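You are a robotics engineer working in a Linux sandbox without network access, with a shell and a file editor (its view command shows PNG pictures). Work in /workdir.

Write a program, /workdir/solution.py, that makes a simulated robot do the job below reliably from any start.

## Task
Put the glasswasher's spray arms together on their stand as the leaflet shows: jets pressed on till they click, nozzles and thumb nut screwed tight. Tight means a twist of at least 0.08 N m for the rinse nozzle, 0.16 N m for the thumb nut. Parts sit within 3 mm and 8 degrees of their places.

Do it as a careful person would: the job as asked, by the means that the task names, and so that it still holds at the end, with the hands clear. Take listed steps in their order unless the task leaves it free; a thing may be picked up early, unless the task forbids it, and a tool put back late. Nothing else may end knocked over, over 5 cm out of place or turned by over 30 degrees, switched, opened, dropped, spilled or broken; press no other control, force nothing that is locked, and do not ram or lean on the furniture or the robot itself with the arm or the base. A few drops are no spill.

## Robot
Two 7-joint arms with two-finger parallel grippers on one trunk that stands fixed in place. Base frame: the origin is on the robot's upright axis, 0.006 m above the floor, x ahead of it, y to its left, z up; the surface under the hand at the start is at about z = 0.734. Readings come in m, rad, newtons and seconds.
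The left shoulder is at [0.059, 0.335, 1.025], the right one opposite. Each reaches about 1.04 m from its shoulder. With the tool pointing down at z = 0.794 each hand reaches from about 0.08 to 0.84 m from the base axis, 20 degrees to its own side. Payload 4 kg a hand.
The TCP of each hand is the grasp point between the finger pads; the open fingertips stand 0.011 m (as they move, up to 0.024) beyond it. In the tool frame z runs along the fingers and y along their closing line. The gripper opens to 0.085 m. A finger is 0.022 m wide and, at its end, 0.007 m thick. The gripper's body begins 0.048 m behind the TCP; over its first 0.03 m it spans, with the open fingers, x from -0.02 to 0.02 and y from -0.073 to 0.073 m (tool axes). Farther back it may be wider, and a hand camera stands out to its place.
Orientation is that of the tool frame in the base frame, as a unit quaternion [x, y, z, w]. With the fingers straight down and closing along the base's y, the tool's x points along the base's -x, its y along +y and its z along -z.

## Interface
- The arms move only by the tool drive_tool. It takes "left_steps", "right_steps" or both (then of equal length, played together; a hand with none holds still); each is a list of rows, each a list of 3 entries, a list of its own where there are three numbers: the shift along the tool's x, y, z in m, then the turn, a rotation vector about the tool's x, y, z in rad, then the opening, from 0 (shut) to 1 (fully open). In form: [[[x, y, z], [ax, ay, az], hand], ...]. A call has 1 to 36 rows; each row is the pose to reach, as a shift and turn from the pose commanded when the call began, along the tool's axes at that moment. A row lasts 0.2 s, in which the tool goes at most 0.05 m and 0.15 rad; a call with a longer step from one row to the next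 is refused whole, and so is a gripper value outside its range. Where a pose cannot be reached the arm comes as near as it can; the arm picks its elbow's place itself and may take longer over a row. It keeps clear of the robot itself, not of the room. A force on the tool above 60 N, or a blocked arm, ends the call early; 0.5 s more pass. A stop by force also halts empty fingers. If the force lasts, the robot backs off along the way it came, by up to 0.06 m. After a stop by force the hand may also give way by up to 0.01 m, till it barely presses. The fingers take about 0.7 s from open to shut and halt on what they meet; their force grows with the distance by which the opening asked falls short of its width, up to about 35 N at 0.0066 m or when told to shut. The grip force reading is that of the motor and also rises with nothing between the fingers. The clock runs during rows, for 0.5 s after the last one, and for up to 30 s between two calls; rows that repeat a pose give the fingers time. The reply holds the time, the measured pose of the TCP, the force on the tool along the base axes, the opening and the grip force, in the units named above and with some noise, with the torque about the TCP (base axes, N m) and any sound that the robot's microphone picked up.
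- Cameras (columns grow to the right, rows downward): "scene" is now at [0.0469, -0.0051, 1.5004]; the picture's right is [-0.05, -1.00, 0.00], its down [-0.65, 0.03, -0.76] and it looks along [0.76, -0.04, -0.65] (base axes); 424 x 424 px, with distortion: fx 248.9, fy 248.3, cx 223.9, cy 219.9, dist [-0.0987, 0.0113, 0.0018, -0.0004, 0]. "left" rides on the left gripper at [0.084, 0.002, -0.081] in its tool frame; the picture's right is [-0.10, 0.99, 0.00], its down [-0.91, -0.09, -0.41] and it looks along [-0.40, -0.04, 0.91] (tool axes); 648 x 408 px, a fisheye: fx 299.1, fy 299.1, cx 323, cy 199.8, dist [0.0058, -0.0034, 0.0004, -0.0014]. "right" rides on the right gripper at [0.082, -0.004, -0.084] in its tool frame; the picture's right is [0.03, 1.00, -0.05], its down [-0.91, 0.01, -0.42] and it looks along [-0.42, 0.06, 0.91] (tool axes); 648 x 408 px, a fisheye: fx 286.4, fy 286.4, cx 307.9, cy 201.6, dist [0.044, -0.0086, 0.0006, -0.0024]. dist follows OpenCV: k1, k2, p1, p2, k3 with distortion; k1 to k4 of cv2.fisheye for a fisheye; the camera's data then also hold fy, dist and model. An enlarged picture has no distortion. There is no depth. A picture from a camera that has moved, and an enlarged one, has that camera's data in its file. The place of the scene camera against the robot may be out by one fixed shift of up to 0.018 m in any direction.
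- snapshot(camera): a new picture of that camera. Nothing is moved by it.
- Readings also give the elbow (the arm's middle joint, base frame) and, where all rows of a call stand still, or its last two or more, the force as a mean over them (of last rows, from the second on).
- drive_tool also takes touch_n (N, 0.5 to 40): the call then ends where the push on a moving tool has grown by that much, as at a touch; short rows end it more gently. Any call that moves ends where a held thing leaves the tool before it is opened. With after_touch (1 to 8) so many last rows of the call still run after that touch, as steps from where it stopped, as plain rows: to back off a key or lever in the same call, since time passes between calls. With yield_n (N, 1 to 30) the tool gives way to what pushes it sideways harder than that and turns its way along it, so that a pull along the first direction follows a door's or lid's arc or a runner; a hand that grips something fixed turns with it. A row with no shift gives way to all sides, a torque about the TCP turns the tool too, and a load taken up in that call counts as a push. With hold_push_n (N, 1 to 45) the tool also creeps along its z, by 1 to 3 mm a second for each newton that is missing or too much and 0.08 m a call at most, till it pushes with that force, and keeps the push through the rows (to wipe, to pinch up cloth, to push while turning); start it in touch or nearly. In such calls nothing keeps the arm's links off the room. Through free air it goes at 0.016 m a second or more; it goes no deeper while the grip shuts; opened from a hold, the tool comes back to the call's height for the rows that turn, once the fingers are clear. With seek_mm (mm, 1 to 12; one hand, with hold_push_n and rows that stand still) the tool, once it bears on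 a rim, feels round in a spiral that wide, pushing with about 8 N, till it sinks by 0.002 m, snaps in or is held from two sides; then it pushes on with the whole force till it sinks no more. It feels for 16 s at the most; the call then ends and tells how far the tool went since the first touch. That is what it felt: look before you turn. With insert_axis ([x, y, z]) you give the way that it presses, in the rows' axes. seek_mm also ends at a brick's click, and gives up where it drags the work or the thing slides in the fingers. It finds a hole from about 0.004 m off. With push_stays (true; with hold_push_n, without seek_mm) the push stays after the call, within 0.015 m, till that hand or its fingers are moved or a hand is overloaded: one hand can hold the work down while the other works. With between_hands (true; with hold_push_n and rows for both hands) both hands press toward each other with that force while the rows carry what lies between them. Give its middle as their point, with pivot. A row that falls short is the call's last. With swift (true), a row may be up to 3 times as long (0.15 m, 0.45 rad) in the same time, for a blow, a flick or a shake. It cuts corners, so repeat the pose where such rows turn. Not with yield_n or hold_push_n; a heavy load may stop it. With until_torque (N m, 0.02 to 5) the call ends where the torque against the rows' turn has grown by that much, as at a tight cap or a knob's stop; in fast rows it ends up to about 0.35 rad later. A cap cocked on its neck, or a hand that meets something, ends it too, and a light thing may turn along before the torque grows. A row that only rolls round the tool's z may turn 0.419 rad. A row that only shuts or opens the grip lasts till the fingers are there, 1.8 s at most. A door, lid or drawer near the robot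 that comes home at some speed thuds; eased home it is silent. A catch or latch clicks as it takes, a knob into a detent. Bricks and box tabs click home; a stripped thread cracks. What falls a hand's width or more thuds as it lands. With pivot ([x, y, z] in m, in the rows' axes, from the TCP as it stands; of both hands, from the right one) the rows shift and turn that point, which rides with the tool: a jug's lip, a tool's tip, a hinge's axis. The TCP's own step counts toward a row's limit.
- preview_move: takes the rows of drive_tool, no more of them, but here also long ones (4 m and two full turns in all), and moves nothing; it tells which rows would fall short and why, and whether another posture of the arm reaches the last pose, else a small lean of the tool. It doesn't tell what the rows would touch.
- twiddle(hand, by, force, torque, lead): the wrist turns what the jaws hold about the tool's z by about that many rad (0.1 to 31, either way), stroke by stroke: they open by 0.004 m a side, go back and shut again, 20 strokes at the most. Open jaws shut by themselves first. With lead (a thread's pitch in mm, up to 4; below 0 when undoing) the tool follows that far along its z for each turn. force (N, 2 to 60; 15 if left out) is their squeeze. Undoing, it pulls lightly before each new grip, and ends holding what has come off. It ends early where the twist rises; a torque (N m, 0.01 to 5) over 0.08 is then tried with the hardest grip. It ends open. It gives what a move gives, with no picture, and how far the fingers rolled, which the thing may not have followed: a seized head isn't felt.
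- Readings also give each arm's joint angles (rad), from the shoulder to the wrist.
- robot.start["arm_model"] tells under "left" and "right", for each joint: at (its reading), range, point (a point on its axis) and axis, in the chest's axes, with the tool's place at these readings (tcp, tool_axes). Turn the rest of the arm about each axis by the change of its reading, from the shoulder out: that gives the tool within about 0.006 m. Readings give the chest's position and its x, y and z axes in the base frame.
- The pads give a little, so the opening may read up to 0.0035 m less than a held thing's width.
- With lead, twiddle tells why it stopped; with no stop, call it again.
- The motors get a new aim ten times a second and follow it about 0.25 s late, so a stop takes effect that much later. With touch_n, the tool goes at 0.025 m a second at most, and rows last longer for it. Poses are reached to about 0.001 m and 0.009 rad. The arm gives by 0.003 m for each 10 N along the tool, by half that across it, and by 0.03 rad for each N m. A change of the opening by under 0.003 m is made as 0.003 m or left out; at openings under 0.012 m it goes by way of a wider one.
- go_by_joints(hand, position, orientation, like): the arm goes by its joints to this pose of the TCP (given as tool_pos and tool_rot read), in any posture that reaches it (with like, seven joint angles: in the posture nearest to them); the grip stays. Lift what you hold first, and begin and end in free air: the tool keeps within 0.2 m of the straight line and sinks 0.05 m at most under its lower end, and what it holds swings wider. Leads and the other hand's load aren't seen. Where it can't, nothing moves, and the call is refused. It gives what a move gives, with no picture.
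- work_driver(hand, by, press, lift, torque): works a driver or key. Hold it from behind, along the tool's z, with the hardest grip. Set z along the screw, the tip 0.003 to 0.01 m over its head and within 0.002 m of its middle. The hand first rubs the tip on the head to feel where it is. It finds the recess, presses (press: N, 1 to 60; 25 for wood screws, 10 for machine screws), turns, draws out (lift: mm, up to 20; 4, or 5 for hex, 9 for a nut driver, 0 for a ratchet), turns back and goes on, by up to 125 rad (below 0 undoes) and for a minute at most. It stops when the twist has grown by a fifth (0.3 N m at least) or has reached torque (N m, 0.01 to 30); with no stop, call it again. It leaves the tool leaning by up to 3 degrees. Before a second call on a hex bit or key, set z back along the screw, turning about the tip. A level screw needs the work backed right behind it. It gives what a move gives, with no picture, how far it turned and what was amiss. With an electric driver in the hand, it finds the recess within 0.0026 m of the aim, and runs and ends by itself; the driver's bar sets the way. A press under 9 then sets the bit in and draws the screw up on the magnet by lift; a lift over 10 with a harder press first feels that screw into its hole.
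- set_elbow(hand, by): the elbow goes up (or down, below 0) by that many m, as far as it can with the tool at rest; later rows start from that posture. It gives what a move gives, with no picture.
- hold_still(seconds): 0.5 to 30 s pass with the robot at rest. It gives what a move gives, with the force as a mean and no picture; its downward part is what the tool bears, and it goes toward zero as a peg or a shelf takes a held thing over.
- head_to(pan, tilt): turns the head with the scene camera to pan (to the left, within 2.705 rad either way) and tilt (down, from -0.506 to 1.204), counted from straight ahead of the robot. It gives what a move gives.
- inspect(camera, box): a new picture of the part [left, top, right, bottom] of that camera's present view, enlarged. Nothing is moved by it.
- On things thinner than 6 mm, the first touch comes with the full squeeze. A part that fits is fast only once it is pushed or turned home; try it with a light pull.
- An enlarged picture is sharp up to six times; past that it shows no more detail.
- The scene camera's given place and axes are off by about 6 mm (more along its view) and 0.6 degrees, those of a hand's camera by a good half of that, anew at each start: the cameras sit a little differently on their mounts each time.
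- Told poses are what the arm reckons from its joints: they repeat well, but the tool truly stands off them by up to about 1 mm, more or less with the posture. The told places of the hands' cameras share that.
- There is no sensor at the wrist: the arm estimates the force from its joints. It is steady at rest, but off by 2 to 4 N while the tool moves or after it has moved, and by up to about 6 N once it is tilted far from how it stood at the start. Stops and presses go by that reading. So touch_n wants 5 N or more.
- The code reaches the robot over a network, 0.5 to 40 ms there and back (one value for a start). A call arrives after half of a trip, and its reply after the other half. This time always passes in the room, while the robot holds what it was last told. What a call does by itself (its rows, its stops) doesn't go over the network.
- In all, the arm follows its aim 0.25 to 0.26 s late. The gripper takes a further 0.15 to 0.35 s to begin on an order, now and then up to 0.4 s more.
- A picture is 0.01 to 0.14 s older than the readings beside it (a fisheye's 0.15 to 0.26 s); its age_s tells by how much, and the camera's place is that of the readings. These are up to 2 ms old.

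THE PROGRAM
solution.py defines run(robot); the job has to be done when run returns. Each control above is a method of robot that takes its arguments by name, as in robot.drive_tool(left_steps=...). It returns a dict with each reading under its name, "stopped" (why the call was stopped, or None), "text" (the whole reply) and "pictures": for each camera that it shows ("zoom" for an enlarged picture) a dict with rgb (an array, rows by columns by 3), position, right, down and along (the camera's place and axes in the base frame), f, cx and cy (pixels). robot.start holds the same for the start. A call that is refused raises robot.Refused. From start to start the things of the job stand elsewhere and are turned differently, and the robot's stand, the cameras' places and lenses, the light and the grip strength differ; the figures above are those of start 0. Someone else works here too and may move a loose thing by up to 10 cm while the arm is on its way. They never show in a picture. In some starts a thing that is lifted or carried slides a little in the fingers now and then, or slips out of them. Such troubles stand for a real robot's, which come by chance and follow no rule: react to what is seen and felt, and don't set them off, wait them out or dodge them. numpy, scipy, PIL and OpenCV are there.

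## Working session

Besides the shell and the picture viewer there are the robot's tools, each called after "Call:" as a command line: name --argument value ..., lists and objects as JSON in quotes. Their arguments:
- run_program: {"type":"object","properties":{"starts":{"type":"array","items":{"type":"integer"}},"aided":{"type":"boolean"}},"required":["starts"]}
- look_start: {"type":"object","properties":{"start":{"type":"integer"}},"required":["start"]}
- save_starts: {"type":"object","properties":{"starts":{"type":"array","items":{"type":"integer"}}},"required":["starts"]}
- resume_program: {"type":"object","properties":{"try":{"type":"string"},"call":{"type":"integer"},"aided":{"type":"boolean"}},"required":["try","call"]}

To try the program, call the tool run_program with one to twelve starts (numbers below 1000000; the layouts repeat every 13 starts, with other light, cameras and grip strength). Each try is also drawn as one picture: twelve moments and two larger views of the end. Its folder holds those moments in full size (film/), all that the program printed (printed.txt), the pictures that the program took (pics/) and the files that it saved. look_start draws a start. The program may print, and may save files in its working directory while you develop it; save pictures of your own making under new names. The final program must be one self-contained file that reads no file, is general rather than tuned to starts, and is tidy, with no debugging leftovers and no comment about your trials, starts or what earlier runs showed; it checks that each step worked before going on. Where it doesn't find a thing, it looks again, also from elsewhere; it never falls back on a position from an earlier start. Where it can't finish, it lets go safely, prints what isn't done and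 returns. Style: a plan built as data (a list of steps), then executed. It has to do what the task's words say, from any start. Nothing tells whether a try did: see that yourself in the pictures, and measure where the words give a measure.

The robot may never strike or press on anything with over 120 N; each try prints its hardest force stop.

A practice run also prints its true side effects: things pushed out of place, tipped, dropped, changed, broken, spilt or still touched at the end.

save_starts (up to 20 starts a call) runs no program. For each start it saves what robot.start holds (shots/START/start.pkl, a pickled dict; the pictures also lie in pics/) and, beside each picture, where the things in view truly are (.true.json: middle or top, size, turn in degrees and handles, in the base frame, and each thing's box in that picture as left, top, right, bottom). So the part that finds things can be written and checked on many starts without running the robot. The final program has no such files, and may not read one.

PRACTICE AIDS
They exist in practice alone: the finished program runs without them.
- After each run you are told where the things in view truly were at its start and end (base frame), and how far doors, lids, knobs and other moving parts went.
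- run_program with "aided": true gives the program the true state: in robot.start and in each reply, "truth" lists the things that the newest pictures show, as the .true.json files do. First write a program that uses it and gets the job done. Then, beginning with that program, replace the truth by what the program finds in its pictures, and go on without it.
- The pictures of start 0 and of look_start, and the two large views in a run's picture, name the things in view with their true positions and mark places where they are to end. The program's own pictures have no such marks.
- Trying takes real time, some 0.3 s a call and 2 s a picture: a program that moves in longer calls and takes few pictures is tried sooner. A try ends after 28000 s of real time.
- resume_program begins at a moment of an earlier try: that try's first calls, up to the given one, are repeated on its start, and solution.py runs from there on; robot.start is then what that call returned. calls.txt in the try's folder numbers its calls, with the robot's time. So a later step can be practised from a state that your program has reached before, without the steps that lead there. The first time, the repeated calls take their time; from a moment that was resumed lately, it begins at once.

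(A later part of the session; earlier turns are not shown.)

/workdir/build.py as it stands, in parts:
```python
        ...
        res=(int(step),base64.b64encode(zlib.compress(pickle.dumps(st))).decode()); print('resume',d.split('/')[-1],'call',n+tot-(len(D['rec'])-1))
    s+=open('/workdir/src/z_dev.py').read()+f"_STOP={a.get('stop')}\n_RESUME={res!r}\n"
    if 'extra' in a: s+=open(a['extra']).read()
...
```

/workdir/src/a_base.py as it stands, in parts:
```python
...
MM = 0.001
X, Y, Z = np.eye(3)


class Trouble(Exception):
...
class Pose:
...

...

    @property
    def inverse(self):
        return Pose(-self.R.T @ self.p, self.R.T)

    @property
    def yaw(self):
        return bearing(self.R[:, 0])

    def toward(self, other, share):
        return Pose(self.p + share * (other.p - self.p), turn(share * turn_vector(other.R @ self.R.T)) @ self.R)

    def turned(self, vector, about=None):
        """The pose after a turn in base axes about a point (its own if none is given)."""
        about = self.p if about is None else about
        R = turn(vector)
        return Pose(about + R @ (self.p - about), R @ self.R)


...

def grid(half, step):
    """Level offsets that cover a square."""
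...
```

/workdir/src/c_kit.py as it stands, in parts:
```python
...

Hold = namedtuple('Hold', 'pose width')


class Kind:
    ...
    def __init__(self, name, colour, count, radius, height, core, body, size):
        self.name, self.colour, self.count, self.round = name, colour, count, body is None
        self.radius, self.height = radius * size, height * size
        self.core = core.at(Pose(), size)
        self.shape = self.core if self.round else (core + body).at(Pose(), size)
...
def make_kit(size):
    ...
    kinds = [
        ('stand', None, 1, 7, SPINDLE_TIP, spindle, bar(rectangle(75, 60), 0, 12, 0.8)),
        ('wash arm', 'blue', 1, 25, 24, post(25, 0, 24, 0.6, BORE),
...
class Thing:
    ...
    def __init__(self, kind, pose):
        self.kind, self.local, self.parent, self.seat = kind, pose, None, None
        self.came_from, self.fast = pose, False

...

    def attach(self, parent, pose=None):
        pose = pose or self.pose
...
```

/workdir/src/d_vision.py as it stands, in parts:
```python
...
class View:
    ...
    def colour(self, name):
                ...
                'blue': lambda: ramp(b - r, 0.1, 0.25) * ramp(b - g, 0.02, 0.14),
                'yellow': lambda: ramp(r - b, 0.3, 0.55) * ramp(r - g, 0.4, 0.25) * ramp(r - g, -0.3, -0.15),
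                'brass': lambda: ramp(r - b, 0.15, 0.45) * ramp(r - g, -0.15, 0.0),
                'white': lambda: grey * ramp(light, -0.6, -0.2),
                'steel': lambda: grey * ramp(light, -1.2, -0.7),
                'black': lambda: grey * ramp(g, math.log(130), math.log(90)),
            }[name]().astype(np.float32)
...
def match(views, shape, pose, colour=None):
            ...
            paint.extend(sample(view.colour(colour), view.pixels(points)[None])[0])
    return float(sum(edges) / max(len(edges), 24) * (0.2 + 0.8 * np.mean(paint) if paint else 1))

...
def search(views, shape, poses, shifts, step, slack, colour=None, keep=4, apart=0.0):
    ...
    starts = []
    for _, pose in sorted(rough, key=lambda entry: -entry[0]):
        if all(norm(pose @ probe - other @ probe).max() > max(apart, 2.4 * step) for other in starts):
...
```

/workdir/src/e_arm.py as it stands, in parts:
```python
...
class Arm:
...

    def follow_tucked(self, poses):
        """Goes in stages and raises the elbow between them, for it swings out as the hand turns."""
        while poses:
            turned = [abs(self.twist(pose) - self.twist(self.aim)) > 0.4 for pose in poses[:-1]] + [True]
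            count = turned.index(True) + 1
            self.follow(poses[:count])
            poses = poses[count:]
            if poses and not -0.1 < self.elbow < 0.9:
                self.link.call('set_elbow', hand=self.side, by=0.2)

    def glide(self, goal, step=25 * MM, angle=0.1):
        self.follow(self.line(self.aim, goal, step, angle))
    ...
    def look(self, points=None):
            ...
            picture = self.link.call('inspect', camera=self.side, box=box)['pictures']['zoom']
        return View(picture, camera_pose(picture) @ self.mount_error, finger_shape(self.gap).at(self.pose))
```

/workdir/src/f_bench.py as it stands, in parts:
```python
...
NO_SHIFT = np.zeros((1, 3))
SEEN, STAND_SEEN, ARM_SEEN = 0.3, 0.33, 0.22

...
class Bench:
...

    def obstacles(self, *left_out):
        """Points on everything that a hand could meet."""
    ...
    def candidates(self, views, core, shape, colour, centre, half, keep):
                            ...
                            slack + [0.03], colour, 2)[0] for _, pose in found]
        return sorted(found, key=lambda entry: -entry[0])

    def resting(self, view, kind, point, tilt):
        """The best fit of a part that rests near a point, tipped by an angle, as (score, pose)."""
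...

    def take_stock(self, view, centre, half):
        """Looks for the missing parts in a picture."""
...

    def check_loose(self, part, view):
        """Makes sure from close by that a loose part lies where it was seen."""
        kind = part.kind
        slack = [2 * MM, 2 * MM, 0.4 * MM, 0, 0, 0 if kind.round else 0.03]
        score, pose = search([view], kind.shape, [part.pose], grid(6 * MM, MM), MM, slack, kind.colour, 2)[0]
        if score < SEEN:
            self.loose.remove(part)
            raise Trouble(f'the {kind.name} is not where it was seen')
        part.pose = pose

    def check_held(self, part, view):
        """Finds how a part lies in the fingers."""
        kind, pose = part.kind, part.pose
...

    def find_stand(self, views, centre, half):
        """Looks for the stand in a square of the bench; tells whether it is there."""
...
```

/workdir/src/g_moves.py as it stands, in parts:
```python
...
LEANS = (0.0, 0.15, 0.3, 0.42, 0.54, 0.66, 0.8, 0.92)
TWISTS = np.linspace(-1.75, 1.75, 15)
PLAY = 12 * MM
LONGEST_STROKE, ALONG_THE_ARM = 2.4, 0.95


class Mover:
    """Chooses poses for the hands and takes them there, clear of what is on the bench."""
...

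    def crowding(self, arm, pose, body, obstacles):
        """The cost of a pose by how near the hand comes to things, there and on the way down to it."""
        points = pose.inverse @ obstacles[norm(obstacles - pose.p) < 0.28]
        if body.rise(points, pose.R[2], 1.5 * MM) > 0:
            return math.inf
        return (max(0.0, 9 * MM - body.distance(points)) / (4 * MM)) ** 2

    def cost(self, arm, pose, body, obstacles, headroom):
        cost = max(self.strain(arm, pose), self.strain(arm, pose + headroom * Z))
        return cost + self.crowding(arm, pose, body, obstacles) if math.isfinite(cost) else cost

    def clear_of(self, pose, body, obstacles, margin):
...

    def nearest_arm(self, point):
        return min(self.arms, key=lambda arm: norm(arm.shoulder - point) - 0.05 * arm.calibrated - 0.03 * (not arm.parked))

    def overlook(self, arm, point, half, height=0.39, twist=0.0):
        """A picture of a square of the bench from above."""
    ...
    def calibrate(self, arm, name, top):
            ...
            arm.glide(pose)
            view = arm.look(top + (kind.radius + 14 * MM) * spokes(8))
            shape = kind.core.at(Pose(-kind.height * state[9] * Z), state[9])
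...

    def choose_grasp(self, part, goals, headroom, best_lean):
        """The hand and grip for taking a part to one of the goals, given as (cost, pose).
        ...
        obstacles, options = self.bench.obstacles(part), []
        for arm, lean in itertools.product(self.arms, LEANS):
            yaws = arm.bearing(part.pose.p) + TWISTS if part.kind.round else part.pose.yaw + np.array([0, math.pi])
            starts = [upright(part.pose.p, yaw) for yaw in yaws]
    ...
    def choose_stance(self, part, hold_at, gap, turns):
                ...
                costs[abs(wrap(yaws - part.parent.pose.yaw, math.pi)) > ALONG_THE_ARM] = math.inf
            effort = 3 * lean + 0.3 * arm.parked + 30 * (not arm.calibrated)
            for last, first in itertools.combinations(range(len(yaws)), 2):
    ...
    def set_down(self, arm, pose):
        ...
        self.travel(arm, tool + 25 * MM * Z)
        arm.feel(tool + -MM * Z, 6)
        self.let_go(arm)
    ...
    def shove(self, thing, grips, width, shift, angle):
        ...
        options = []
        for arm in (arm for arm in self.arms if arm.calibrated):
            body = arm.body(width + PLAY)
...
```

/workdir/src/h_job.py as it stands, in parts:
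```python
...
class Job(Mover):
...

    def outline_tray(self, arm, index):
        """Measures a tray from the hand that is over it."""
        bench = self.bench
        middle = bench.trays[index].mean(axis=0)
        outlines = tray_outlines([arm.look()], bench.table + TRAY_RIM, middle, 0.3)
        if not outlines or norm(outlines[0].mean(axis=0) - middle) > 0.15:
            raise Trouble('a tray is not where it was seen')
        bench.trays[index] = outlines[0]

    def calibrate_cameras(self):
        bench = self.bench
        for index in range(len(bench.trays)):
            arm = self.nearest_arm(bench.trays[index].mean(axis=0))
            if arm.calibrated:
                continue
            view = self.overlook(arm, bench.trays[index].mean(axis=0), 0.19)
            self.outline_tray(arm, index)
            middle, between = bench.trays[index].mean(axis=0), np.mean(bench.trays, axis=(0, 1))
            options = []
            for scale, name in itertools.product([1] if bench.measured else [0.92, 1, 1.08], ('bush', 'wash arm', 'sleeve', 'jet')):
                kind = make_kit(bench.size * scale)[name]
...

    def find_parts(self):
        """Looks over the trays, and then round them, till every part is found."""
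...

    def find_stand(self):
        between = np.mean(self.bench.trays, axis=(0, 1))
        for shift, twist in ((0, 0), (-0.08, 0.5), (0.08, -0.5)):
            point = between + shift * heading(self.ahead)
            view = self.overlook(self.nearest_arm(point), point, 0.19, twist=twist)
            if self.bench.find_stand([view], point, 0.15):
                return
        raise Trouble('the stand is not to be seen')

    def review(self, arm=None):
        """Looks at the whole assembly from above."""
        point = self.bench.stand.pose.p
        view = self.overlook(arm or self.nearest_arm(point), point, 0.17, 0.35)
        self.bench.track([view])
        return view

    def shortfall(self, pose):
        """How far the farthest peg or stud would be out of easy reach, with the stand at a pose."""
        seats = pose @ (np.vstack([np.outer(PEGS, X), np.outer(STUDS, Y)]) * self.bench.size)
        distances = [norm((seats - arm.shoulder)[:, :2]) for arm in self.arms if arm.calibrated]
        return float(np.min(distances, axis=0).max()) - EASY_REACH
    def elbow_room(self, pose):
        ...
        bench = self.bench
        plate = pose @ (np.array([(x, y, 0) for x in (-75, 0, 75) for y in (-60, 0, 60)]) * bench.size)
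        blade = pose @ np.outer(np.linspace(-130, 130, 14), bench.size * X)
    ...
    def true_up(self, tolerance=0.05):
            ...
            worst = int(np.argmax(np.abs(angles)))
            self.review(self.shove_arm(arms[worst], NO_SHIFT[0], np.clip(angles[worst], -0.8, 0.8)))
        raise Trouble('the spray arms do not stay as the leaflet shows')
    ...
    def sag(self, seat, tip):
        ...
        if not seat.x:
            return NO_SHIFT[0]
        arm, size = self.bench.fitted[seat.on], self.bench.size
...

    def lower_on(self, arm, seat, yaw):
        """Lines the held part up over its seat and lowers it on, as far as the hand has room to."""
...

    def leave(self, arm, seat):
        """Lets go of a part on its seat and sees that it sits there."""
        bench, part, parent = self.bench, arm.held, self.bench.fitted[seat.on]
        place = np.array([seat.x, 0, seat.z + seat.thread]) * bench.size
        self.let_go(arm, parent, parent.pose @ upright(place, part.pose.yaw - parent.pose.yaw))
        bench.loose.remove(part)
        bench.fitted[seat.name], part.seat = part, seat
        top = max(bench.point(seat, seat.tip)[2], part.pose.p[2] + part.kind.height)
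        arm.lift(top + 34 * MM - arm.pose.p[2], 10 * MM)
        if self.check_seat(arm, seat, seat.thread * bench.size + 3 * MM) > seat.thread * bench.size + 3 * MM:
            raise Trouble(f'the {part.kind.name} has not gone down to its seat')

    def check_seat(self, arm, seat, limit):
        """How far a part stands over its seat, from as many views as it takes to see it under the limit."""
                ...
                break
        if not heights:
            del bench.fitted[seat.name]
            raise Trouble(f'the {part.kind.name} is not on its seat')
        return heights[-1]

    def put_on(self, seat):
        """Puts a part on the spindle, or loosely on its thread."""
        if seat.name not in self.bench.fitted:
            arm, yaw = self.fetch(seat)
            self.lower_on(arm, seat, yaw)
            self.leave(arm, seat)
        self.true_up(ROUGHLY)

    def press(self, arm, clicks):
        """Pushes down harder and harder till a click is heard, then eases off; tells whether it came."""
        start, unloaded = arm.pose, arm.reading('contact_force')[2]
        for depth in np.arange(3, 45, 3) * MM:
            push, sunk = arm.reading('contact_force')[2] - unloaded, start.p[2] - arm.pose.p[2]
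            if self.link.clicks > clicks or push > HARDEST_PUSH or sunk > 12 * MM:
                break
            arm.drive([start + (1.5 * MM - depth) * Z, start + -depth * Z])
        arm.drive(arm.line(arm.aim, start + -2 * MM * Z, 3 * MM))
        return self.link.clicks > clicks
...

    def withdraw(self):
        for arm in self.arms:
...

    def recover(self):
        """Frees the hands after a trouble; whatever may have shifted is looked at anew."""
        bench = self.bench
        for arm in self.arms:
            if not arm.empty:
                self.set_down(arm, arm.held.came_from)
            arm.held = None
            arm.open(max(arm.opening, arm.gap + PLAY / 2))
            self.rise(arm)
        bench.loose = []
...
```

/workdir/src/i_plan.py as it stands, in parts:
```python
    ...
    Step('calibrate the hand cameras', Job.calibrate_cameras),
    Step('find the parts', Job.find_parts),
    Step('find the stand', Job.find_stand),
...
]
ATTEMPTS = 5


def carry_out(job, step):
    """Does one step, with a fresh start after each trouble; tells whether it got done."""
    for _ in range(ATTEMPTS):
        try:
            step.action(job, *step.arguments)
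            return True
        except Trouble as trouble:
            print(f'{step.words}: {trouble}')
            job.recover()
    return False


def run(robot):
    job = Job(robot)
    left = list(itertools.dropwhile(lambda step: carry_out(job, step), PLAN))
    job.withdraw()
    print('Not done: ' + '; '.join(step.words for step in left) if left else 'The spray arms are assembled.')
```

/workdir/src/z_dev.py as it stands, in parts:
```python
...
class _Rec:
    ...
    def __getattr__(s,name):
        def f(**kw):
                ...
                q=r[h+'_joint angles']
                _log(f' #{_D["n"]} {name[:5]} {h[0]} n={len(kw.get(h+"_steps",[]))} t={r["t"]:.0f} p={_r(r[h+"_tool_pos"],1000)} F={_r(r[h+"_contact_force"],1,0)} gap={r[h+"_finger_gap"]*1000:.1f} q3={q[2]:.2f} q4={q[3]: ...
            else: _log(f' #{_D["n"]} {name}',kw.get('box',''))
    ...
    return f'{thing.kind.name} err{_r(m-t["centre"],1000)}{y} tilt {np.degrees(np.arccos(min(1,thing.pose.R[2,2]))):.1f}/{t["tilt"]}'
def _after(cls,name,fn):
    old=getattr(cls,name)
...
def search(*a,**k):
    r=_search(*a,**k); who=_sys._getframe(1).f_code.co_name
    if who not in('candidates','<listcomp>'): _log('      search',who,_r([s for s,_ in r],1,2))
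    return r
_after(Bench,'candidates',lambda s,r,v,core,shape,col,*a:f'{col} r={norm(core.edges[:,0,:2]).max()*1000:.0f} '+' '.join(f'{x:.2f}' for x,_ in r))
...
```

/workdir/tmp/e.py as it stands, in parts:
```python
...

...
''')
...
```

```bash
cd /workdir && cp -r src old/src_ctx4 && cat > tmp/e1.py <<'E'
exec(open('/workdir/tmp/ed.py').read())
fn('a_base.py','inside','''
def inside(outline, points):
    """How far points lie within a convex, level outline; negative outside it."""
    normals = unit((np.roll(outline, 1, axis=0) - outline)[:, [1, 0, 2]] * [1, -1, 0])
    normals *= np.sign((outline[1] - outline[0]) @ normals[0])
    return (points @ normals.T - (outline * normals).sum(axis=1)).min(axis=-1)
''')
ed('a_base.py','''def grid(half, step):''','''def ranked(options, best_first=False):
    return sorted(options, key=lambda option: option[0], reverse=best_first)


def grid(half, step):''',
"X, Y, Z = np.eye(3)\n","X, Y, Z = np.eye(3)\nORIGIN = np.zeros(3)\n")
ed('c_kit.py',"""
Hold = namedtuple('Hold', 'pose width')
""","""PLATE = np.array([75, 60, 12])
PROPPED, LYING, ON_SPOUT, HEAD_DOWN = 0.5, math.pi / 2, 2.55, math.pi
TILTS = {'bush': (PROPPED, LYING), 'sleeve': (PROPPED, LYING), 'nut': (PROPPED, LYING, HEAD_DOWN),
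         'jet': (PROPPED, LYING, HEAD_DOWN), 'nozzle': (PROPPED, LYING, ON_SPOUT, HEAD_DOWN)}

Hold = namedtuple('Hold', 'pose width')
""",
"        self.radius, self.height = radius * size, height * size\n","        self.radius, self.height, self.tilts = radius * size, height * size, TILTS.get(name, ())\n",
"bar(rectangle(75, 60), 0, 12, 0.8)","bar(rectangle(*PLATE[:2]), 0, PLATE[2], 0.8)",
"    def attach(self, parent, pose=None):",'''    def likenesses(self):
        """The poses in which the thing would be just the same."""
        if not self.kind.round or math.sin(self.tilt) < 0.1:
            count = 24 if self.kind.round else 2
            return [self.pose @ upright(ORIGIN, 2 * math.pi * i / count) for i in range(count)]
        either_end = HEAD_DOWN not in self.kind.tilts and abs(self.tilt - LYING) < 0.1
        return [self.pose] + [self.pose.turned(math.pi * Z, self.middle)] * either_end

    def attach(self, parent, pose=None):''')
ed('d_vision.py',"ramp(r - b, 0.3, 0.55) * ramp(r - g, 0.4, 0.25)","ramp(r - b, 0.2, 0.42) * ramp(r - g, 0.45, 0.3)",
"ramp(r - b, 0.15, 0.45)","ramp(r - b, 0.1, 0.38)","ramp(g, math.log(130), math.log(90))","ramp(g, math.log(145), math.log(95))",
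"(0.2 + 0.8 * np.mean(paint) if paint else 1)","(0.3 + 0.7 * np.mean(paint) if paint else 1)",
"sorted(rough, key=lambda entry: -entry[0])","ranked(rough, best_first=True)","sorted(found, key=lambda entry: -entry[0])","ranked(found, best_first=True)")
fn('e_arm.py','follow_tucked','''
    def follow_tucked(self, poses):
        """Goes in stages and raises the elbow between them, for it swings out as the hand turns."""
        while poses:
            steps = [self.aim.inverse @ pose for pose in poses[:-1]]
            count = [*(norm(turn_vector(step.R)) > 0.3 or norm(step.p) > 0.2 for step in steps), True].index(True) + 1
            if count < len(poses) and not -0.08 < self.elbow < 0.8:
                self.link.call('set_elbow', hand=self.side, by=0.2)
            self.follow(poses[:count])
            poses = poses[count:]
''')
# ---- bench
ed('f_bench.py',"SEEN, STAND_SEEN, ARM_SEEN = 0.3, 0.33, 0.22","GLIMPSED, ARM_SEEN, SEEN, STAND_SEEN, KNOWN, PLAIN = 0.18, 0.22, 0.3, 0.33, 0.42, 0.6",
"sorted(found, key=lambda entry: -entry[0])\n\n    def resting","ranked(found, best_first=True)\n\n    def resting",
"    def obstacles(self, *left_out):",'''    def ground(self, point):
        """Like floor, but on the stand's plate where the point is over that."""
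        on_plate = self.fitted and (abs(self.stand.pose.inverse @ point) < PLATE * self.size)[:2].all()
        return self.floor(point) + (PLATE[2] * self.size if on_plate else 0) * Z

    def taken(self, point):
        """Whether a known thing is at a point."""
        return any(thing.kind.shape.distance(thing.pose.inverse @ point[None]) < 4 * MM for thing in self.things)

    def free_spots(self, part):
        """A few places in the trays, well apart, with room to set a part down, as (room, point)."""
        obstacles, spots = self.obstacles(part), []
        points = [self.floor(point) for tray in self.trays for point in tray.mean(axis=0) + grid(0.16, 0.02)
                  if inside(tray, point) > 0]
        for room, point in ranked([(norm((obstacles - point)[:, :2]).min(), point) for point in points], best_first=True):
            if room > 35 * MM and all(norm(point - other) > 0.07 for _, other in spots):
                spots.append((room, point))
        return spots

    def obstacles(self, *left_out):''')
fn('f_bench.py','resting','''
    def glimpses(self, view, centre, half):
        """What may be missing parts in a square of the bench, the likeliest first."""
        view, found = view.behind(self.assembly()), []
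        for kind in self.missing():
            fits = self.candidates([view], kind.core, kind.shape, kind.colour, centre, half, kind.count + 3)
            found += [(score, Thing(kind, pose)) for score, pose in fits if score > GLIMPSED]
        return [thing for _, thing in ranked(found, best_first=True)]

    def resting(self, view, kind, point, tilt):
        """The best fit of a round part that rests near a point, tipped by an angle, as (score, thing)."""
        rest, turnable = kind.rest(tilt), 0 < tilt < HEAD_DOWN
        shape, shifts = kind.shape.at(rest), grid(12 * MM, MM)
        slack = [2 * MM, 2 * MM, 0.5 * MM, 0, 0, 0.15 * turnable]
        poses = [upright(self.ground(point), yaw) for yaw in (np.arange(0, 2 * math.pi, 0.35) if turnable else [0])]
        score, pose = best_of(search([view], shape, [pose], shifts, MM, slack, kind.colour, 1)[0] for pose in poses)
        return score, Thing(kind, pose @ rest)

    def identify(self, view, kinds, point):
        """Which round part rests near a point, and which way up, as (score, thing)."""
        view = view.behind(self.assembly())
        ways = [(kind, tilt) for kind in kinds for tilt in (0, *kind.tilts)]
        fits = [self.resting(view, kind, point, tilt) for kind, tilt in ways if tilt in (0, HEAD_DOWN)]
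        if best_of(fits)[0] < PLAIN:
            fits += [self.resting(view, kind, point, tilt) for kind, tilt in ways if tilt not in (0, HEAD_DOWN)]
        return best_of((score * (0.9 if abs(thing.tilt - PROPPED) < 0.1 else 1), thing) for score, thing in fits)

    def make_out_arm(self, view, part):
        """A spray arm that was glimpsed, which may be propped on something, as (score, thing)."""
        view, kind = view.behind(self.assembly()), part.kind
        poses = [part.pose @ Pose(R=turn(pitch * Y)) + lift * MM * unit(view.pose.p - part.pose.p)
                 for lift in (0, 7, 14, 24) for pitch in (-0.14, -0.07, 0, 0.07, 0.14)]
        slack = [3 * MM, 3 * MM, 5 * MM, 0.05, 0.05, 0.03]
        score, pose = search([view], kind.shape, poses, grid(6 * MM, FINE), FINE, slack, kind.colour, 5)[0]
        return best_of([(match([view], kind.shape, part.pose, kind.colour), part), (score - 0.08, Thing(kind, pose))])
''')
fn('f_bench.py','take_stock','')
fn('f_bench.py','check_loose','''
    def check_loose(self, part, view):
        """Makes sure from close by that a loose part lies where it was seen."""
        kind, attitude = part.kind, Pose(R=part.pose.R)
        slack = [2 * MM, 2 * MM, 0.4 * MM, 0, 0, 0.1 * math.sin(part.tilt) if kind.round else 0.03]
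        score, pose = search([view.behind(self.assembly())], kind.shape.at(attitude), [Pose(part.pose.p)],
                             grid(6 * MM, MM), MM, slack, kind.colour, 2)[0]
        if score < SEEN:
            self.loose.remove(part)
            raise Trouble(f'the {kind.name} is not where it was seen')
        part.pose = pose @ attitude
''')
# ---- moves
ed('g_moves.py',"TWISTS = np.linspace(-1.75, 1.75, 15)\n","TIPPING_LEANS = (-0.7, -0.5, -0.3, 0.0, 0.3, 0.5, 0.7, 0.9, 1.05)\n",
"LONGEST_STROKE, ALONG_THE_ARM = 2.4, 0.95\n","LONGEST_STROKE, ALONG_THE_ARM = 2.4, 0.95\n\nGrasp = namedtuple('Grasp', 'cost arm part start hold goal', defaults=(None,) * 5)\n",
"        for arm, lean in itertools.product(self.arms, LEANS):\n            body, yaws","        for arm, lean in itertools.product(self.hands, LEANS):\n            body, yaws",
" + 0.3 * arm.parked + 30 * (not arm.calibrated)"," + 0.3 * arm.parked",
"for arm in (arm for arm in self.arms if arm.calibrated):","for arm in self.hands:")
fn('g_moves.py','strain','''
    @property
    def hands(self):
        """The arms whose cameras can be trusted."""
        return [arm for arm in self.arms if arm.calibrated]

    def strain(self, arm, pose):
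        """The cost of a pose by reach, wrist twist and how far the hand juts out of the work area."""
        stretch, twist = arm.stretch(pose), abs(arm.twist(pose))
        if not 0.3 < stretch < REACH or twist > 2.0 or pose.R[2, 2] > -0.48:
            return math.inf
        area = convex(np.vstack(self.bench.trays + [other.shoulder + SHOULDER_ROOM for other in self.arms]))
        jut = max(0.0, -inside(area, pose @ arm.wrist.skin[:, 0]).min())
        if jut > 45 * MM + max(0.0, -inside(area, pose.p)):
            return math.inf
        return (max(0.0, stretch - 0.68, 0.38 - stretch) / 0.04) ** 2 + (twist / 1.3) ** 2 + (jut / 0.03) ** 2
''')
ed('g_moves.py',"PLAY = 12 * MM\n","PLAY, SHOULDER_ROOM = 12 * MM, 0.12 * spokes(4)\n")
fn('g_moves.py','crowding','''
    def crowding(self, arm, pose, body, obstacles):
        """The cost of a pose by how near the hand comes to things, there and on the way down to it."""
        fingers, wrist = ((pose @ shape.skin[:, 0])[:, 2].min() for shape in (body, arm.wrist))
        if min(fingers, wrist - 12 * MM) < self.bench.ground(pose.p)[2] + 1.5 * MM:
            return math.inf
        points = pose.inverse @ obstacles[norm(obstacles - pose.p) < 0.28]
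        if body.rise(points, pose.R[2], 1.5 * MM) > 0:
            return math.inf
        return (max(0.0, 9 * MM - body.distance(points)) / (4 * MM)) ** 2
''')
fn('g_moves.py','nearest_arm','''
    def nearest_arm(self, point, arms=None):
        return min(arms or self.hands, key=lambda arm: norm(arm.shoulder - point) - 0.05 * arm.calibrated + 0.03 * arm.parked)
''')
fn('g_moves.py','overlook','''
    def overlook(self, arm, point, height=0.39):
        """Takes a hand's camera high over a point of the bench."""
        point, options = self.bench.floor(point), []
        for lean, aside, back in itertools.product((0.25, 0.4, 0.55, 0.7), (0, -0.3, 0.3), (0, 0.07, -0.07, 0.14, -0.14)):
            yaw = arm.bearing(point) + aside
            axes = tool_axes(yaw, lean)
            eye = point + height * math.cos(lean - 0.25) * Z - (back + height * math.sin(lean - 0.25)) * heading(yaw)
            pose = Pose(eye - axes @ arm.camera.p, axes)
            pose += max(0.0, self.bench.overhead - pose.p[2]) * Z
            options.append((self.strain(arm, pose) + 8 * lean + 60 * abs(back), pose))
        if not cheapest(options):
            raise Trouble(f'the {arm.side} hand cannot get over {point.round(2)}')
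        self.travel(arm, cheapest(options)[1])
        arm.open(FULL_GAP)
''')
fn('g_moves.py','holds','''
    def holds(self, kind, best_lean):
        """The ways to hold an upright part, as (cost, hold)."""
        across, size, holds = 2 * kind.radius, self.bench.size, []
        for lean in LEANS:
            grips = [(0, 0, 0, 3 * MM, across)]
            if kind.round:
                grips += [(6 + abs(x), x * MM, 0, 3 * MM, across) for x in (-6, -3, 3, 6)]
            else:
                places, width, _ = BAR_GRIPS[kind.name]
                grips += [(25 * abs(skew), 0, skew, 3 * MM, across) for skew in (-0.1, 0.1, -0.2, 0.2)]
                grips += [(3, side * places[0] * size, 0, 3 * MM, width * size) for side in (-1, 1)]
            if kind.height > 21.5 * MM:
                grips.append((2 + 20 * lean ** 2, 0, 0, TRAY_RIM - TRAY_FLOOR + 2 * MM, across))
            holds += [(cost + ((lean - best_lean) / 0.3) ** 2, Hold(upright(x * X, skew) @ grip_pose(width, lean, low), width))
                      for cost, x, skew, low, width in grips]
        return holds

    def tipping_holds(self, part):
        """The ways to hold a round part so as to tip it, or by its ends if it lies level, as (cost, hold)."""
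        kind, rest = part.kind, part.kind.rest(part.tilt)
        grips = [(0, yaw, 2 * kind.radius) for yaw in (0, math.pi)]
        if abs(part.tilt - LYING) < 0.1:
            grips += [(2, yaw, kind.height) for yaw in (-math.pi / 2, math.pi / 2)]
        low = (rest @ (kind.height / 2 * Z))[2] - min(kind.height / 2, kind.radius) + 2 * MM
        return [(cost + (lean / 0.7) ** 2 + (x / 4) ** 2,
                 Hold(rest.inverse @ upright(ORIGIN, yaw) @ (grip_pose(width, lean, low) + x * MM * X), width))
                for (cost, yaw, width), lean, x in itertools.product(grips, TIPPING_LEANS, (-7, -4, 0, 4, 7))]
''')
fn('g_moves.py','choose_grasp','''
    def choose_grasp(self, part, holds, goals, headroom):
        """The cheapest way to take a part, in one of the holds, to one of the goals, given as (cost, pose)."""
        obstacles, goals, best = self.bench.obstacles(part), ranked(goals), Grasp(math.inf)
        for (awkward, hold), arm in itertools.product(ranked(holds), self.hands):
            effort = awkward + 10 * norm(part.pose.p - arm.shoulder)
            body = arm.body(hold.width + PLAY)
            start = effort < best.cost and cheapest(
                (effort + self.cost(arm, pose @ hold.pose, body, obstacles, 50 * MM), pose) for pose in part.likenesses())
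            for extra, goal in goals if start else []:
                if start[0] + extra >= best.cost:
                    break
                cost = start[0] + extra + self.cost(arm, goal @ hold.pose, body, obstacles, headroom)
                if cost < best.cost and all(arm.posture(pose @ hold.pose) is not None for pose in (start[1], goal)):
                    best = Grasp(cost, arm, part, start[1], hold, goal)
        return best
''')
fn('g_moves.py','pick','''
    def pick(self, grasp):
        """Takes up a loose part."""
        _, arm, part, part.pose, hold, _ = grasp
        kind = part.kind
        self.travel(arm, part.pose @ hold.pose + (np.ptp((part.pose @ kind.core.edges[:, 0])[:, 2]) + 14 * MM) * Z)
        arm.open(max(hold.width, 2 * kind.radius) + PLAY)
        self.bench.check_loose(part, arm.look_at(part.middle, kind.radius * (1 if kind.round else 2) + 14 * MM))
        arm.open(hold.width + PLAY)
        self.close_in(arm, part.pose @ hold.pose)
        part.came_from = part.pose
        arm.shut_on(hold.width)
        part.attach(arm)
        part.local += -(part.local @ hold.pose.p)[1] * Y
        arm.held, arm.held_width = part, hold.width
        arm.lift(20 * MM, 7 * MM)
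''')
ed('g_moves.py',"arm.look(top + (kind.radius + 14 * MM) * spokes(8))","arm.look_at(top, kind.radius + 14 * MM)",
"arm.feel(tool + -MM * Z, 6)","arm.feel(tool + -2 * MM * Z, 6)")
open('/workdir/src/e_arm.py','w').write(open('/workdir/src/e_arm.py').read() if 0 else S) if 0 else None
ed('e_arm.py',"finger_shape(self.gap).at(self.pose))\n",'''finger_shape(self.gap).at(self.pose))

    def look_at(self, point, radius):
        return self.look(point + radius * spokes(8))
''')
# ---- job
ed('h_job.py',"""            arm = self.nearest_arm(bench.trays[index].mean(axis=0))
            if arm.calibrated:
                continue
            view = self.overlook(arm, bench.trays[index].mean(axis=0), 0.19)
            self.outline_tray(arm, index)
            middle, between = bench.trays[index].mean(axis=0), np.mean(bench.trays, axis=(0, 1))
            options = []
""","""            arm = self.nearest_arm(bench.trays[index].mean(axis=0), self.arms)
            if arm.calibrated:
                continue
            middle, between = self.outline_tray(arm, index), np.mean(bench.trays, axis=(0, 1))
            view, options = arm.look_at(middle, 0.19), []
""",
"for arm in self.arms if arm.calibrated]","for arm in self.hands]",
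"plate = pose @ (np.array([(x, y, 0) for x in (-75, 0, 75) for y in (-60, 0, 60)]) * bench.size)","plate = pose @ (grid(1, 1) * PLATE * bench.size)",
"NO_SHIFT[0], np.clip","ORIGIN, np.clip","return NO_SHIFT[0]","return ORIGIN")
fn('h_job.py','outline_tray','''
    def outline_tray(self, arm, index):
        """Takes a hand over a tray and measures the tray from there; returns its middle."""
        bench = self.bench
        middle = bench.trays[index].mean(axis=0)
        self.overlook(arm, middle)
        outlines = tray_outlines([arm.look()], bench.table + TRAY_RIM, middle, 0.3)
        if not outlines or norm(outlines[0].mean(axis=0) - middle) > 0.15:
            raise Trouble('a tray is not where it was seen')
        bench.trays[index] = outlines[0]
        return bench.floor(outlines[0].mean(axis=0))
''')
fn('h_job.py','find_parts','''
    def take_stock(self, arm, centre, half):
        """Looks for missing parts in a square of the bench, and more closely at whatever may be one."""
        bench = self.bench
        if not bench.missing():
            return
        view = arm.look_at(centre, half)
        glimpses = bench.glimpses(view, centre, half)
        while glimpses:
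            first = glimpses.pop(0)
            if first.kind not in bench.missing() or bench.taken(first.middle):
                continue
            if first.kind.round:
                alike = [first] + [other for other in glimpses if other.kind.round and norm(other.middle - first.middle) < 12 * MM]
                glimpses = [other for other in glimpses if other not in alike]
                kinds = [kind for kind in bench.missing() if any(other.kind is kind for other in alike)]
                score, part = bench.identify(arm.look_at(first.middle, 40 * MM), kinds, first.middle)
            else:
                score, part = bench.make_out_arm(view, first)
            if score > (KNOWN if part.kind.round else SEEN) and not bench.taken(part.middle):
                bench.loose.append(part)

    def survey_trays(self):
        trays = self.bench.trays
        for index in sorted(range(len(trays)), key=lambda i: self.nearest_arm(trays[i].mean(axis=0)).parked):
            arm = self.nearest_arm(trays[index].mean(axis=0))
            self.take_stock(arm, self.outline_tray(arm, index), 0.19)

    def find_parts(self):
        """Looks over the trays and the stand, and then round them from other sides, till every part is found."""
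        bench, hand = self.bench, min(self.hands, key=lambda arm: arm.parked).pose.p
        middles = [bench.floor(tray.mean(axis=0)) for tray in bench.trays] + [bench.stand.pose.p]
        asides = [ORIGIN] + [0.08 * heading(self.ahead + angle) for angle in (1.8, -1.8)]
        for aside, middle in itertools.product(asides, sorted(middles, key=lambda point: norm(point - hand))):
            if bench.missing():
                arm = self.nearest_arm(middle + aside)
                self.overlook(arm, middle + aside)
                for shift in grid(0.14, 0.14)[::2] if aside.any() else NO_SHIFT:
                    self.take_stock(arm, middle + shift, 0.19)
        if bench.missing():
            raise Trouble('not found: ' + ', '.join(kind.name for kind in bench.missing()))
''')
fn('h_job.py','find_stand','''
    def find_stand(self):
        between = np.mean(self.bench.trays, axis=(0, 1))
        for shift in (0, -0.08, 0.08):
            point = between + shift * heading(self.ahead)
            arm = self.nearest_arm(point)
            self.overlook(arm, point)
            if self.bench.find_stand([arm.look_at(point, 0.19)], point, 0.15):
                return
        raise Trouble('the stand is not to be seen')
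''')
fn('h_job.py','review','''
    def review(self, arm=None):
        """Looks at the whole assembly from above."""
        point = self.bench.stand.pose.p
        arm = arm or self.nearest_arm(point)
        self.overlook(arm, point, 0.35)
        self.bench.track([arm.look_at(point, 0.17)])
''')
fn('h_job.py','fetch','''
    def set_right(self, parts):
        """Takes one of the parts to a free spot and stands it up, or lays it so that it can be stood up next."""
        bench, grasps = self.bench, []
        for part in parts:
            goals = []
            for room, spot in bench.free_spots(part):
                arm = self.nearest_arm(spot)
                cost, outward = norm(spot - part.pose.p) / 0.15 + (50 * MM / room) ** 2, arm.bearing(spot)
                ready = outward + math.pi * (norm((spot - arm.shoulder)[:2]) > 0.58)
                ways = [(30 * tilt ** 2, outward + yaw, tilt) for yaw in np.arange(8) * math.pi / 4 for tilt in (0, 0.2, 0.37)]
                ways += [(40 + 30 * tilt ** 2, ready, LYING + tilt) for tilt in (0, 0.2, 0.37)]
                goals += [(cost + extra, upright(spot, yaw) @ part.kind.rest(tilt)) for extra, yaw, tilt in ways]
            grasps.append(self.choose_grasp(part, self.tipping_holds(part), goals, 30 * MM))
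        grasp = cheapest(grasps)
        if not grasp:
            raise Trouble('no hand can get at the part')
        self.pick(grasp)
        self.set_down(grasp.arm, grasp.goal)
        bench.loose.remove(grasp.part)

    def fetch(self, seat):
        """Takes up a part for a seat. Returns the arm and the part's heading on the stand."""
        bench, kind = self.bench, self.bench.kit[seat.kind]
        self.keep_stand_near()
        home, low_on_spindle = bench.point(seat, seat.z), seat.on == 'stand' and seat.z < 100
        goals = [(150 * drop + (0 if kind.round or step % 12 == 0 else 8 + abs(wrap(step, 12))),
                  upright(home + drop * Z, bench.stand.pose.yaw + seat.yaw + step * math.pi / 12))
                 for step in range(24) for drop in ((0, 20 * MM, 35 * MM) if low_on_spindle else (0,))]
        holds = self.holds(kind, 0.5 if seat.z < 50 and low_on_spindle else 0.15)
        headroom = (seat.tip - seat.z) * bench.size + 20 * MM
        for _ in range(5):
            self.find_parts()
            parts = [part for part in bench.loose if part.kind is kind]
            grasp = cheapest(self.choose_grasp(part, holds, goals, headroom) for part in parts if part.tilt < 0.3)
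            if grasp:
                self.pick(grasp)
                return grasp.arm, grasp.goal.yaw - bench.stand.pose.yaw
            self.set_right(parts if kind.round else [])
        raise Trouble(f'no hand can take a {seat.kind} to its place')
''')
fn('h_job.py','lower_on','''
    def offer(self, arm, seat, yaw, aside):
        """Lines the held part up over its seat and lowers it as far as the hand has room to; tells whether it went on."""
        bench, part, parent = self.bench, arm.held, self.bench.fitted[seat.on]
        length = (seat.tip - seat.z) * bench.size

        def pose_at(point):
            return upright(point, bench.stand.pose.yaw + yaw) @ part.local.inverse

        views = self.study(arm, lambda: bench.point(seat, seat.tip), pose_at)
        tip = bench.sight(parent, bench.point(seat, seat.tip), views)
        yielded = tip + self.sag(seat, tip) + aside * heading(arm.bearing(tip))
        mouth = pose_at(np.r_[yielded[:2], tip[2]])
        self.carry(arm, mouth + 12 * MM * Z)
        arm.glide(mouth + 6 * MM * Z)
        arm.glide(mouth + 3 * MM * Z)
        if parent is bench.stand:
            hand = finger_shape(arm.gap + PLAY) + arm.wrist
            arm.feel(self.clear_of(mouth + (MM - length) * Z, hand, bench.obstacles(part), 1.5 * MM))
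        else:
            arm.feel(pose_at(yielded - (length + 8 * MM) * Z))
        if yielded[2] - part.pose.p[2] > seat.engaged * bench.size:
            return True
        arm.lift(mouth.p[2] + 10 * MM - arm.pose.p[2], 4 * MM)
        return False

    def lower_on(self, arm, seat, yaw):
        """Puts the held part on its seat. If it slips out right over the seat, it may well be on."""
        try:
            if not any(self.offer(arm, seat, yaw, aside) for aside in (0, 0.7 * MM, -0.7 * MM)):
                raise Trouble(f'the {seat.kind} does not go on')
        except Trouble:
            if not arm.empty or norm((arm.held.pose.p - self.bench.point(seat, seat.tip))[:2]) > 12 * MM:
                raise
''')
fn('h_job.py','leave','''
    def leave(self, arm, seat):
        """Lets go of a part on its seat and sees that it sits there. If it is stuck higher, it counts as loose."""
        bench, part, parent = self.bench, arm.held, self.bench.fitted[seat.on]
        place, limit = np.array([seat.x, 0, seat.z + seat.thread]) * bench.size, seat.thread * bench.size + 3 * MM
        self.let_go(arm, parent, parent.pose @ upright(place, part.pose.yaw - parent.pose.yaw))
        bench.loose.remove(part)
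        bench.fitted[seat.name], part.seat = part, seat
        top = max(bench.point(seat, seat.tip)[2], part.pose.p[2] + part.kind.height)
        arm.lift(max(5 * MM, top + 34 * MM - arm.pose.p[2]), 10 * MM)
        if self.check_seat(arm, seat, limit) > limit:
            raise Trouble(f'the {part.kind.name} has not gone down to its seat')
''')
fn('h_job.py','withdraw','''
    def free_hands(self):
        """Puts back what a hand holds, and takes it up over the work."""
        for arm in self.arms:
            if not arm.empty:
                self.set_down(arm, arm.held.came_from)
            if arm.held in self.bench.loose:
                self.bench.loose.remove(arm.held)
            arm.held = None
            arm.open(max(arm.opening, arm.gap + PLAY / 2))
            self.rise(arm)

    def withdraw(self):
        self.free_hands()
        for arm in self.arms:
            self.park(arm)
''')
fn('h_job.py','recover','''
    def recover(self):
        """Frees the hands after a trouble; whatever may have shifted is looked at anew."""
        bench, hands = self.bench, [arm.pose.p for arm in self.arms if not arm.parked]
        self.free_hands()
        bench.loose = [part for part in bench.loose if all(norm((part.pose.p - hand)[:2]) > 0.13 for hand in hands)]
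        if bench.fitted:
            self.review()
''')
fn('i_plan.py','carry_out','''
def carry_out(job, step):
    """Does one step, with a fresh start after each trouble; tells whether it got done."""
    for attempt in range(ATTEMPTS):
        try:
            if attempt and step is not WITHDRAW:
                job.recover()
            step.action(job, *step.arguments)
            return True
        except Trouble as trouble:
            print(f'{step.words}: {trouble}')
    return False
''')
ed('i_plan.py',"Step('find the parts', Job.find_parts)","Step('find the parts', Job.survey_trays)","ATTEMPTS = 5","WITHDRAW = Step('take the hands clear', Job.withdraw)\nATTEMPTS = 7","    job.withdraw()\n","    left += [] if carry_out(job, WITHDRAW) else [WITHDRAW]\n")
ed('z_dev.py',"_after(Bench,'take_stock',lambda s,r,*a:' '.join((_vs(t) or t.kind.name).split(' tilt')[0].replace(' err','') for t in s.loose))",
"""_rs=Bench.resting
def _rs2(s,v,k,p,t):
    r=_rs(s,v,k,p,t); _D.setdefault('rs',[]).append(f'{k.name[:3]}{t:.1f}:{r[0]:.2f}'.replace('0.','.')); return r
Bench.resting=_rs2
_after(Bench,'identify',lambda s,r,*a:f'{r[0]:.2f} {_vs(r[1]) or r[1].kind.name} {_r(r[1].middle,1000,0)} | '+' '.join(_D.pop('rs')))
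_after(Bench,'make_out_arm',lambda s,r,*a:f'{r[0]:.2f} {_vs(r[1]) or r[1].kind.name} tilt {r[1].tilt:.2f}')""",
"lambda s,r,*a:f'{r[0].side} lean {math.acos(min(1,-(r[1]@r[2][0]).R[2,2])):.2f} at {_r(r[2][0].p,1000,0)} twist {r[0].twist(r[1]@r[2][0]):.2f}->{r[0].twist(r[3]@r[2][0]):.2f} stretch {r[0].stretch(r[1]@r[2][0]):.3f}->{r[0].stretch(r[3]@r[2][0]):.3f}')","lambda s,r,*a:_gs(r))",
"def _after(cls,name,fn):","""def _gs(g):
    if not g.arm: return 'none'
    a,b=g.start@g.hold.pose,g.goal@g.hold.pose; L=lambda p:math.asin(p.R[2,0])
    return f'{g.cost:.1f} {g.arm.side} lean {L(a):.2f}->{L(b):.2f} at {_r(g.hold.pose.p,1000,0)} twist {g.arm.twist(a):.2f}->{g.arm.twist(b):.2f} stretch {g.arm.stretch(a):.3f}->{g.arm.stretch(b):.3f} tilt {g.part.tilt:.1f}->{math.acos(min(1,g.goal.R[2,2])):.1f}'
def _after(cls,name,fn):""",
"    i=PLAN.index(step)\n","    i=(PLAN+[WITHDRAW]).index(step)\n","who not in('candidates','<listcomp>')","who not in('candidates','<listcomp>','<genexpr>')",
"q7={q[6]:.1f}'","q7={q[6]:.1f} ey={r[h+\"_elbow\"][1]:.2f}'")
E
python3 tmp/e1.py && ./build.py && sed -i 's/job.nearest_arm(t.mean(0)).calibrated/job.nearest_arm(t.mean(0),job.arms).calibrated/' tmp/world.py && sed -i 's/def pick(arm,part,hold,\*a): job.got=(arm,part,hold)/def pick(g): job.got=(g.arm,g.part,g.hold)/' tmp/p1.py && python3 tmp/p1.py 0,0 0 1 2 3 4 31 19 7 21 9 10 11 25
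```

```text
2005 lines
0 0.00 buR.7 waL.4/0 jeR.4 jeL.4 jeL.2 jeL.2 slR.4 riR.3/0 noR.4 noR.2 [R.8 1.8] [R.0 1.8] buR.3 nuR.3 [R.3 2.4] 6s
1 -0.03 buR.5 waL.7/0 jeR.2 jeR.3 jeL.3 jeL.2 slR.3 riR.2/0 noL.5 noR.2 [R.7 1.7] [R.0 1.8] buR.2 nuR.2 [R.3 2.4] 6s
2 -0.03 buR.7 waL.7/0 jeL.3 jeL.3 jeL.2 jeL.2 slR.4 riR.2/0 noR.4 noR.3 [R.7 1.4] [L.0 1.8] buR.2 nuR.2 [R.2 2.4] 7s
3 -0.04 buR.5 waR.7/0 jeR.2 jeR.3 jeL.3 jeL.3 slR.4 riR.2/0 noR.4 noL.2 [R.5 1.4] [R.0 1.8] buR.2 nuR.2 [R.2 2.4] 6s
4 -0.06 buR.5 waL.7/0 jeL.3 jeL.3 jeL.2 jeR.3 slR.3 riR.2/0 noR.3 noL.2 [R.7 1.5] [L.0 1.8] buR.2 nuR.2 [R.2 2.4] 6s
31 -0.02 buR.5 waL.5/30 jeL.3 jeR.2 jeL.3 jeL.3 slR.3 riR.3/0 noR.4 noL.2 [L.8 1.8] [L.0 1.8] buR.3 nuR.3 [L.4 2.4] 6s
19 -0.04 buR.5 waL.5/15 jeL.4 jeL.5 jeL.3 jeL.3 slR.4 riR.2/0 noR.3 noR.2 [R.5 1.4] [R.0 1.7] buR.2 nuR.2 [R.2 2.4] 5s
7 -0.03 buR.7 waR.7/0 jeL.3 jeL.3 jeL.3 jeL.3 slR.4 riR.3/0 noR.4 noR.2 [L.9 1.6] [L.0 1.8] buR.3 nuR.3 [R.4 2.4] 5s
21 -0.15 buR.5 waR.5/0 jeR.2 jeR.2 jeR.2 jeR.3 slR.3 riR.0/0 noR.5 noR.2 [R.7 1.8] [R.0 1.8] buR.0 nuR.0 [R.0 2.4] 4s
9 -0.20 buR.7 waR.7/0 jeR.2 jeR.2 jeR.3 - slR.4 riR.2/0 noR.2 noR.0 [R.0 1.6] [R.0 1.4] buR.0 nuR.2 [R.0 2.4] 3s
10 -0.16 buR.5 waR.5/0 jeR.2 jeR.2 jeR.2 jeR.2 slR.3 riR.2/0 noR.4 noR.3 [R.0 1.8] [R.0 1.8] buR.0 nuR.0 [R.0 2.4] 4s
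11 -0.05 buR.5 waL.7/0 jeR.2 jeR.2 jeL.3 jeL.2 slR.4 riR.2/0 noR.4 noL.3 [R.7 1.6] [R.0 1.8] buR.2 nuR.2 [R.2 2.4] 5s
25 -0.05 buR.5 waR.7/0 jeR.2 jeR.2 jeL.4 jeL.4 slR.4 riR.2/0 noR.3 noL.3 [R.5 1.3] [L.2 1.8] buR.2 nuR.2 [R.2 2.4] 6s
```

```bash
cd /workdir && cat > tmp/e2.py <<'E'
exec(open('/workdir/tmp/ed.py').read())
ed('c_kit.py',"self.came_from, self.fast = pose, False","self.came_from, self.seated, self.fast = pose, False, False")
fn('h_job.py','leave','''
    def leave(self, arm, seat):
        """Lets go of a part on its seat and looks whether it sits there."""
        bench, part, parent = self.bench, arm.held, self.bench.fitted[seat.on]
        place = np.array([seat.x, 0, seat.z + seat.thread]) * bench.size
        self.let_go(arm, parent, parent.pose @ upright(place, part.pose.yaw - parent.pose.yaw))
        bench.loose.remove(part)
        bench.fitted[seat.name], part.seat = part, seat
        self.draw_off(arm, part)
        self.see_seated(arm, part)

    def draw_off(self, arm, part):
        """Takes the open fingers straight up off a fitted part."""
        top = max(self.bench.point(part.seat, part.seat.tip)[2], part.pose.p[2] + part.kind.height)
        arm.lift(max(5 * MM, top + 34 * MM - arm.pose.p[2]), 10 * MM)

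    def see_seated(self, arm, part):
        """Notes whether a part has gone down to its seat or to the start of its thread, and else where it stuck."""
        seat, size = part.seat, self.bench.size
        height = self.check_seat(arm, seat, seat.thread * size + 3 * MM)
        part.seated = part.fast or height < seat.thread * size + 3 * MM
        part.local.p[2] = seat.z * size + (seat.thread * size if part.seated else height)

    def ease_down(self, part):
        """Takes hold again of a round part that has stuck over its seat, and lowers it."""
        seat, width = part.seat, 2 * part.kind.radius
        arm, hold, _ = self.choose_stance(part, lambda lean: grip_pose(width, lean, 4 * MM), width + PLAY, 0)
        self.close_in(arm, hold + self.stand_over(arm, part, hold, width + PLAY))
        arm.shut_on(width)
        arm.feel(hold + self.bench.point(seat, seat.z) + part.kind.height * Z)
        arm.open(width + PLAY)
        self.draw_off(arm, part)
        self.see_seated(arm, part)
''')
fn('h_job.py','put_on','''
    def put_on(self, seat):
        """Puts a part on the spindle, or loosely on its thread."""
        fitted = self.bench.fitted
        if seat.name not in fitted:
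            arm, yaw = self.fetch(seat)
            self.lower_on(arm, seat, yaw)
            self.leave(arm, seat)
        elif not fitted[seat.name].seated:
            self.see_seated(self.nearest_arm(self.bench.stand.pose.p), fitted[seat.name])
        part = fitted[seat.name]
        if not part.seated and part.kind.round:
            self.ease_down(part)
        if not part.seated:
            raise Trouble(f'the {part.kind.name} has not gone down to its seat')
        self.true_up(ROUGHLY)
''')
ed('h_job.py',"""        if not heights:
            del bench.fitted[seat.name]
            raise Trouble(f'the {part.kind.name} is not on its seat')
        return heights[-1]""","""        if heights:
            return heights[-1]
        if not part.fast:
            del bench.fitted[seat.name]
        raise Trouble(f'the {part.kind.name} is not to be seen on its seat')""")
E
python3 tmp/e2.py && ./build.py
```

```text
2035 lines
```

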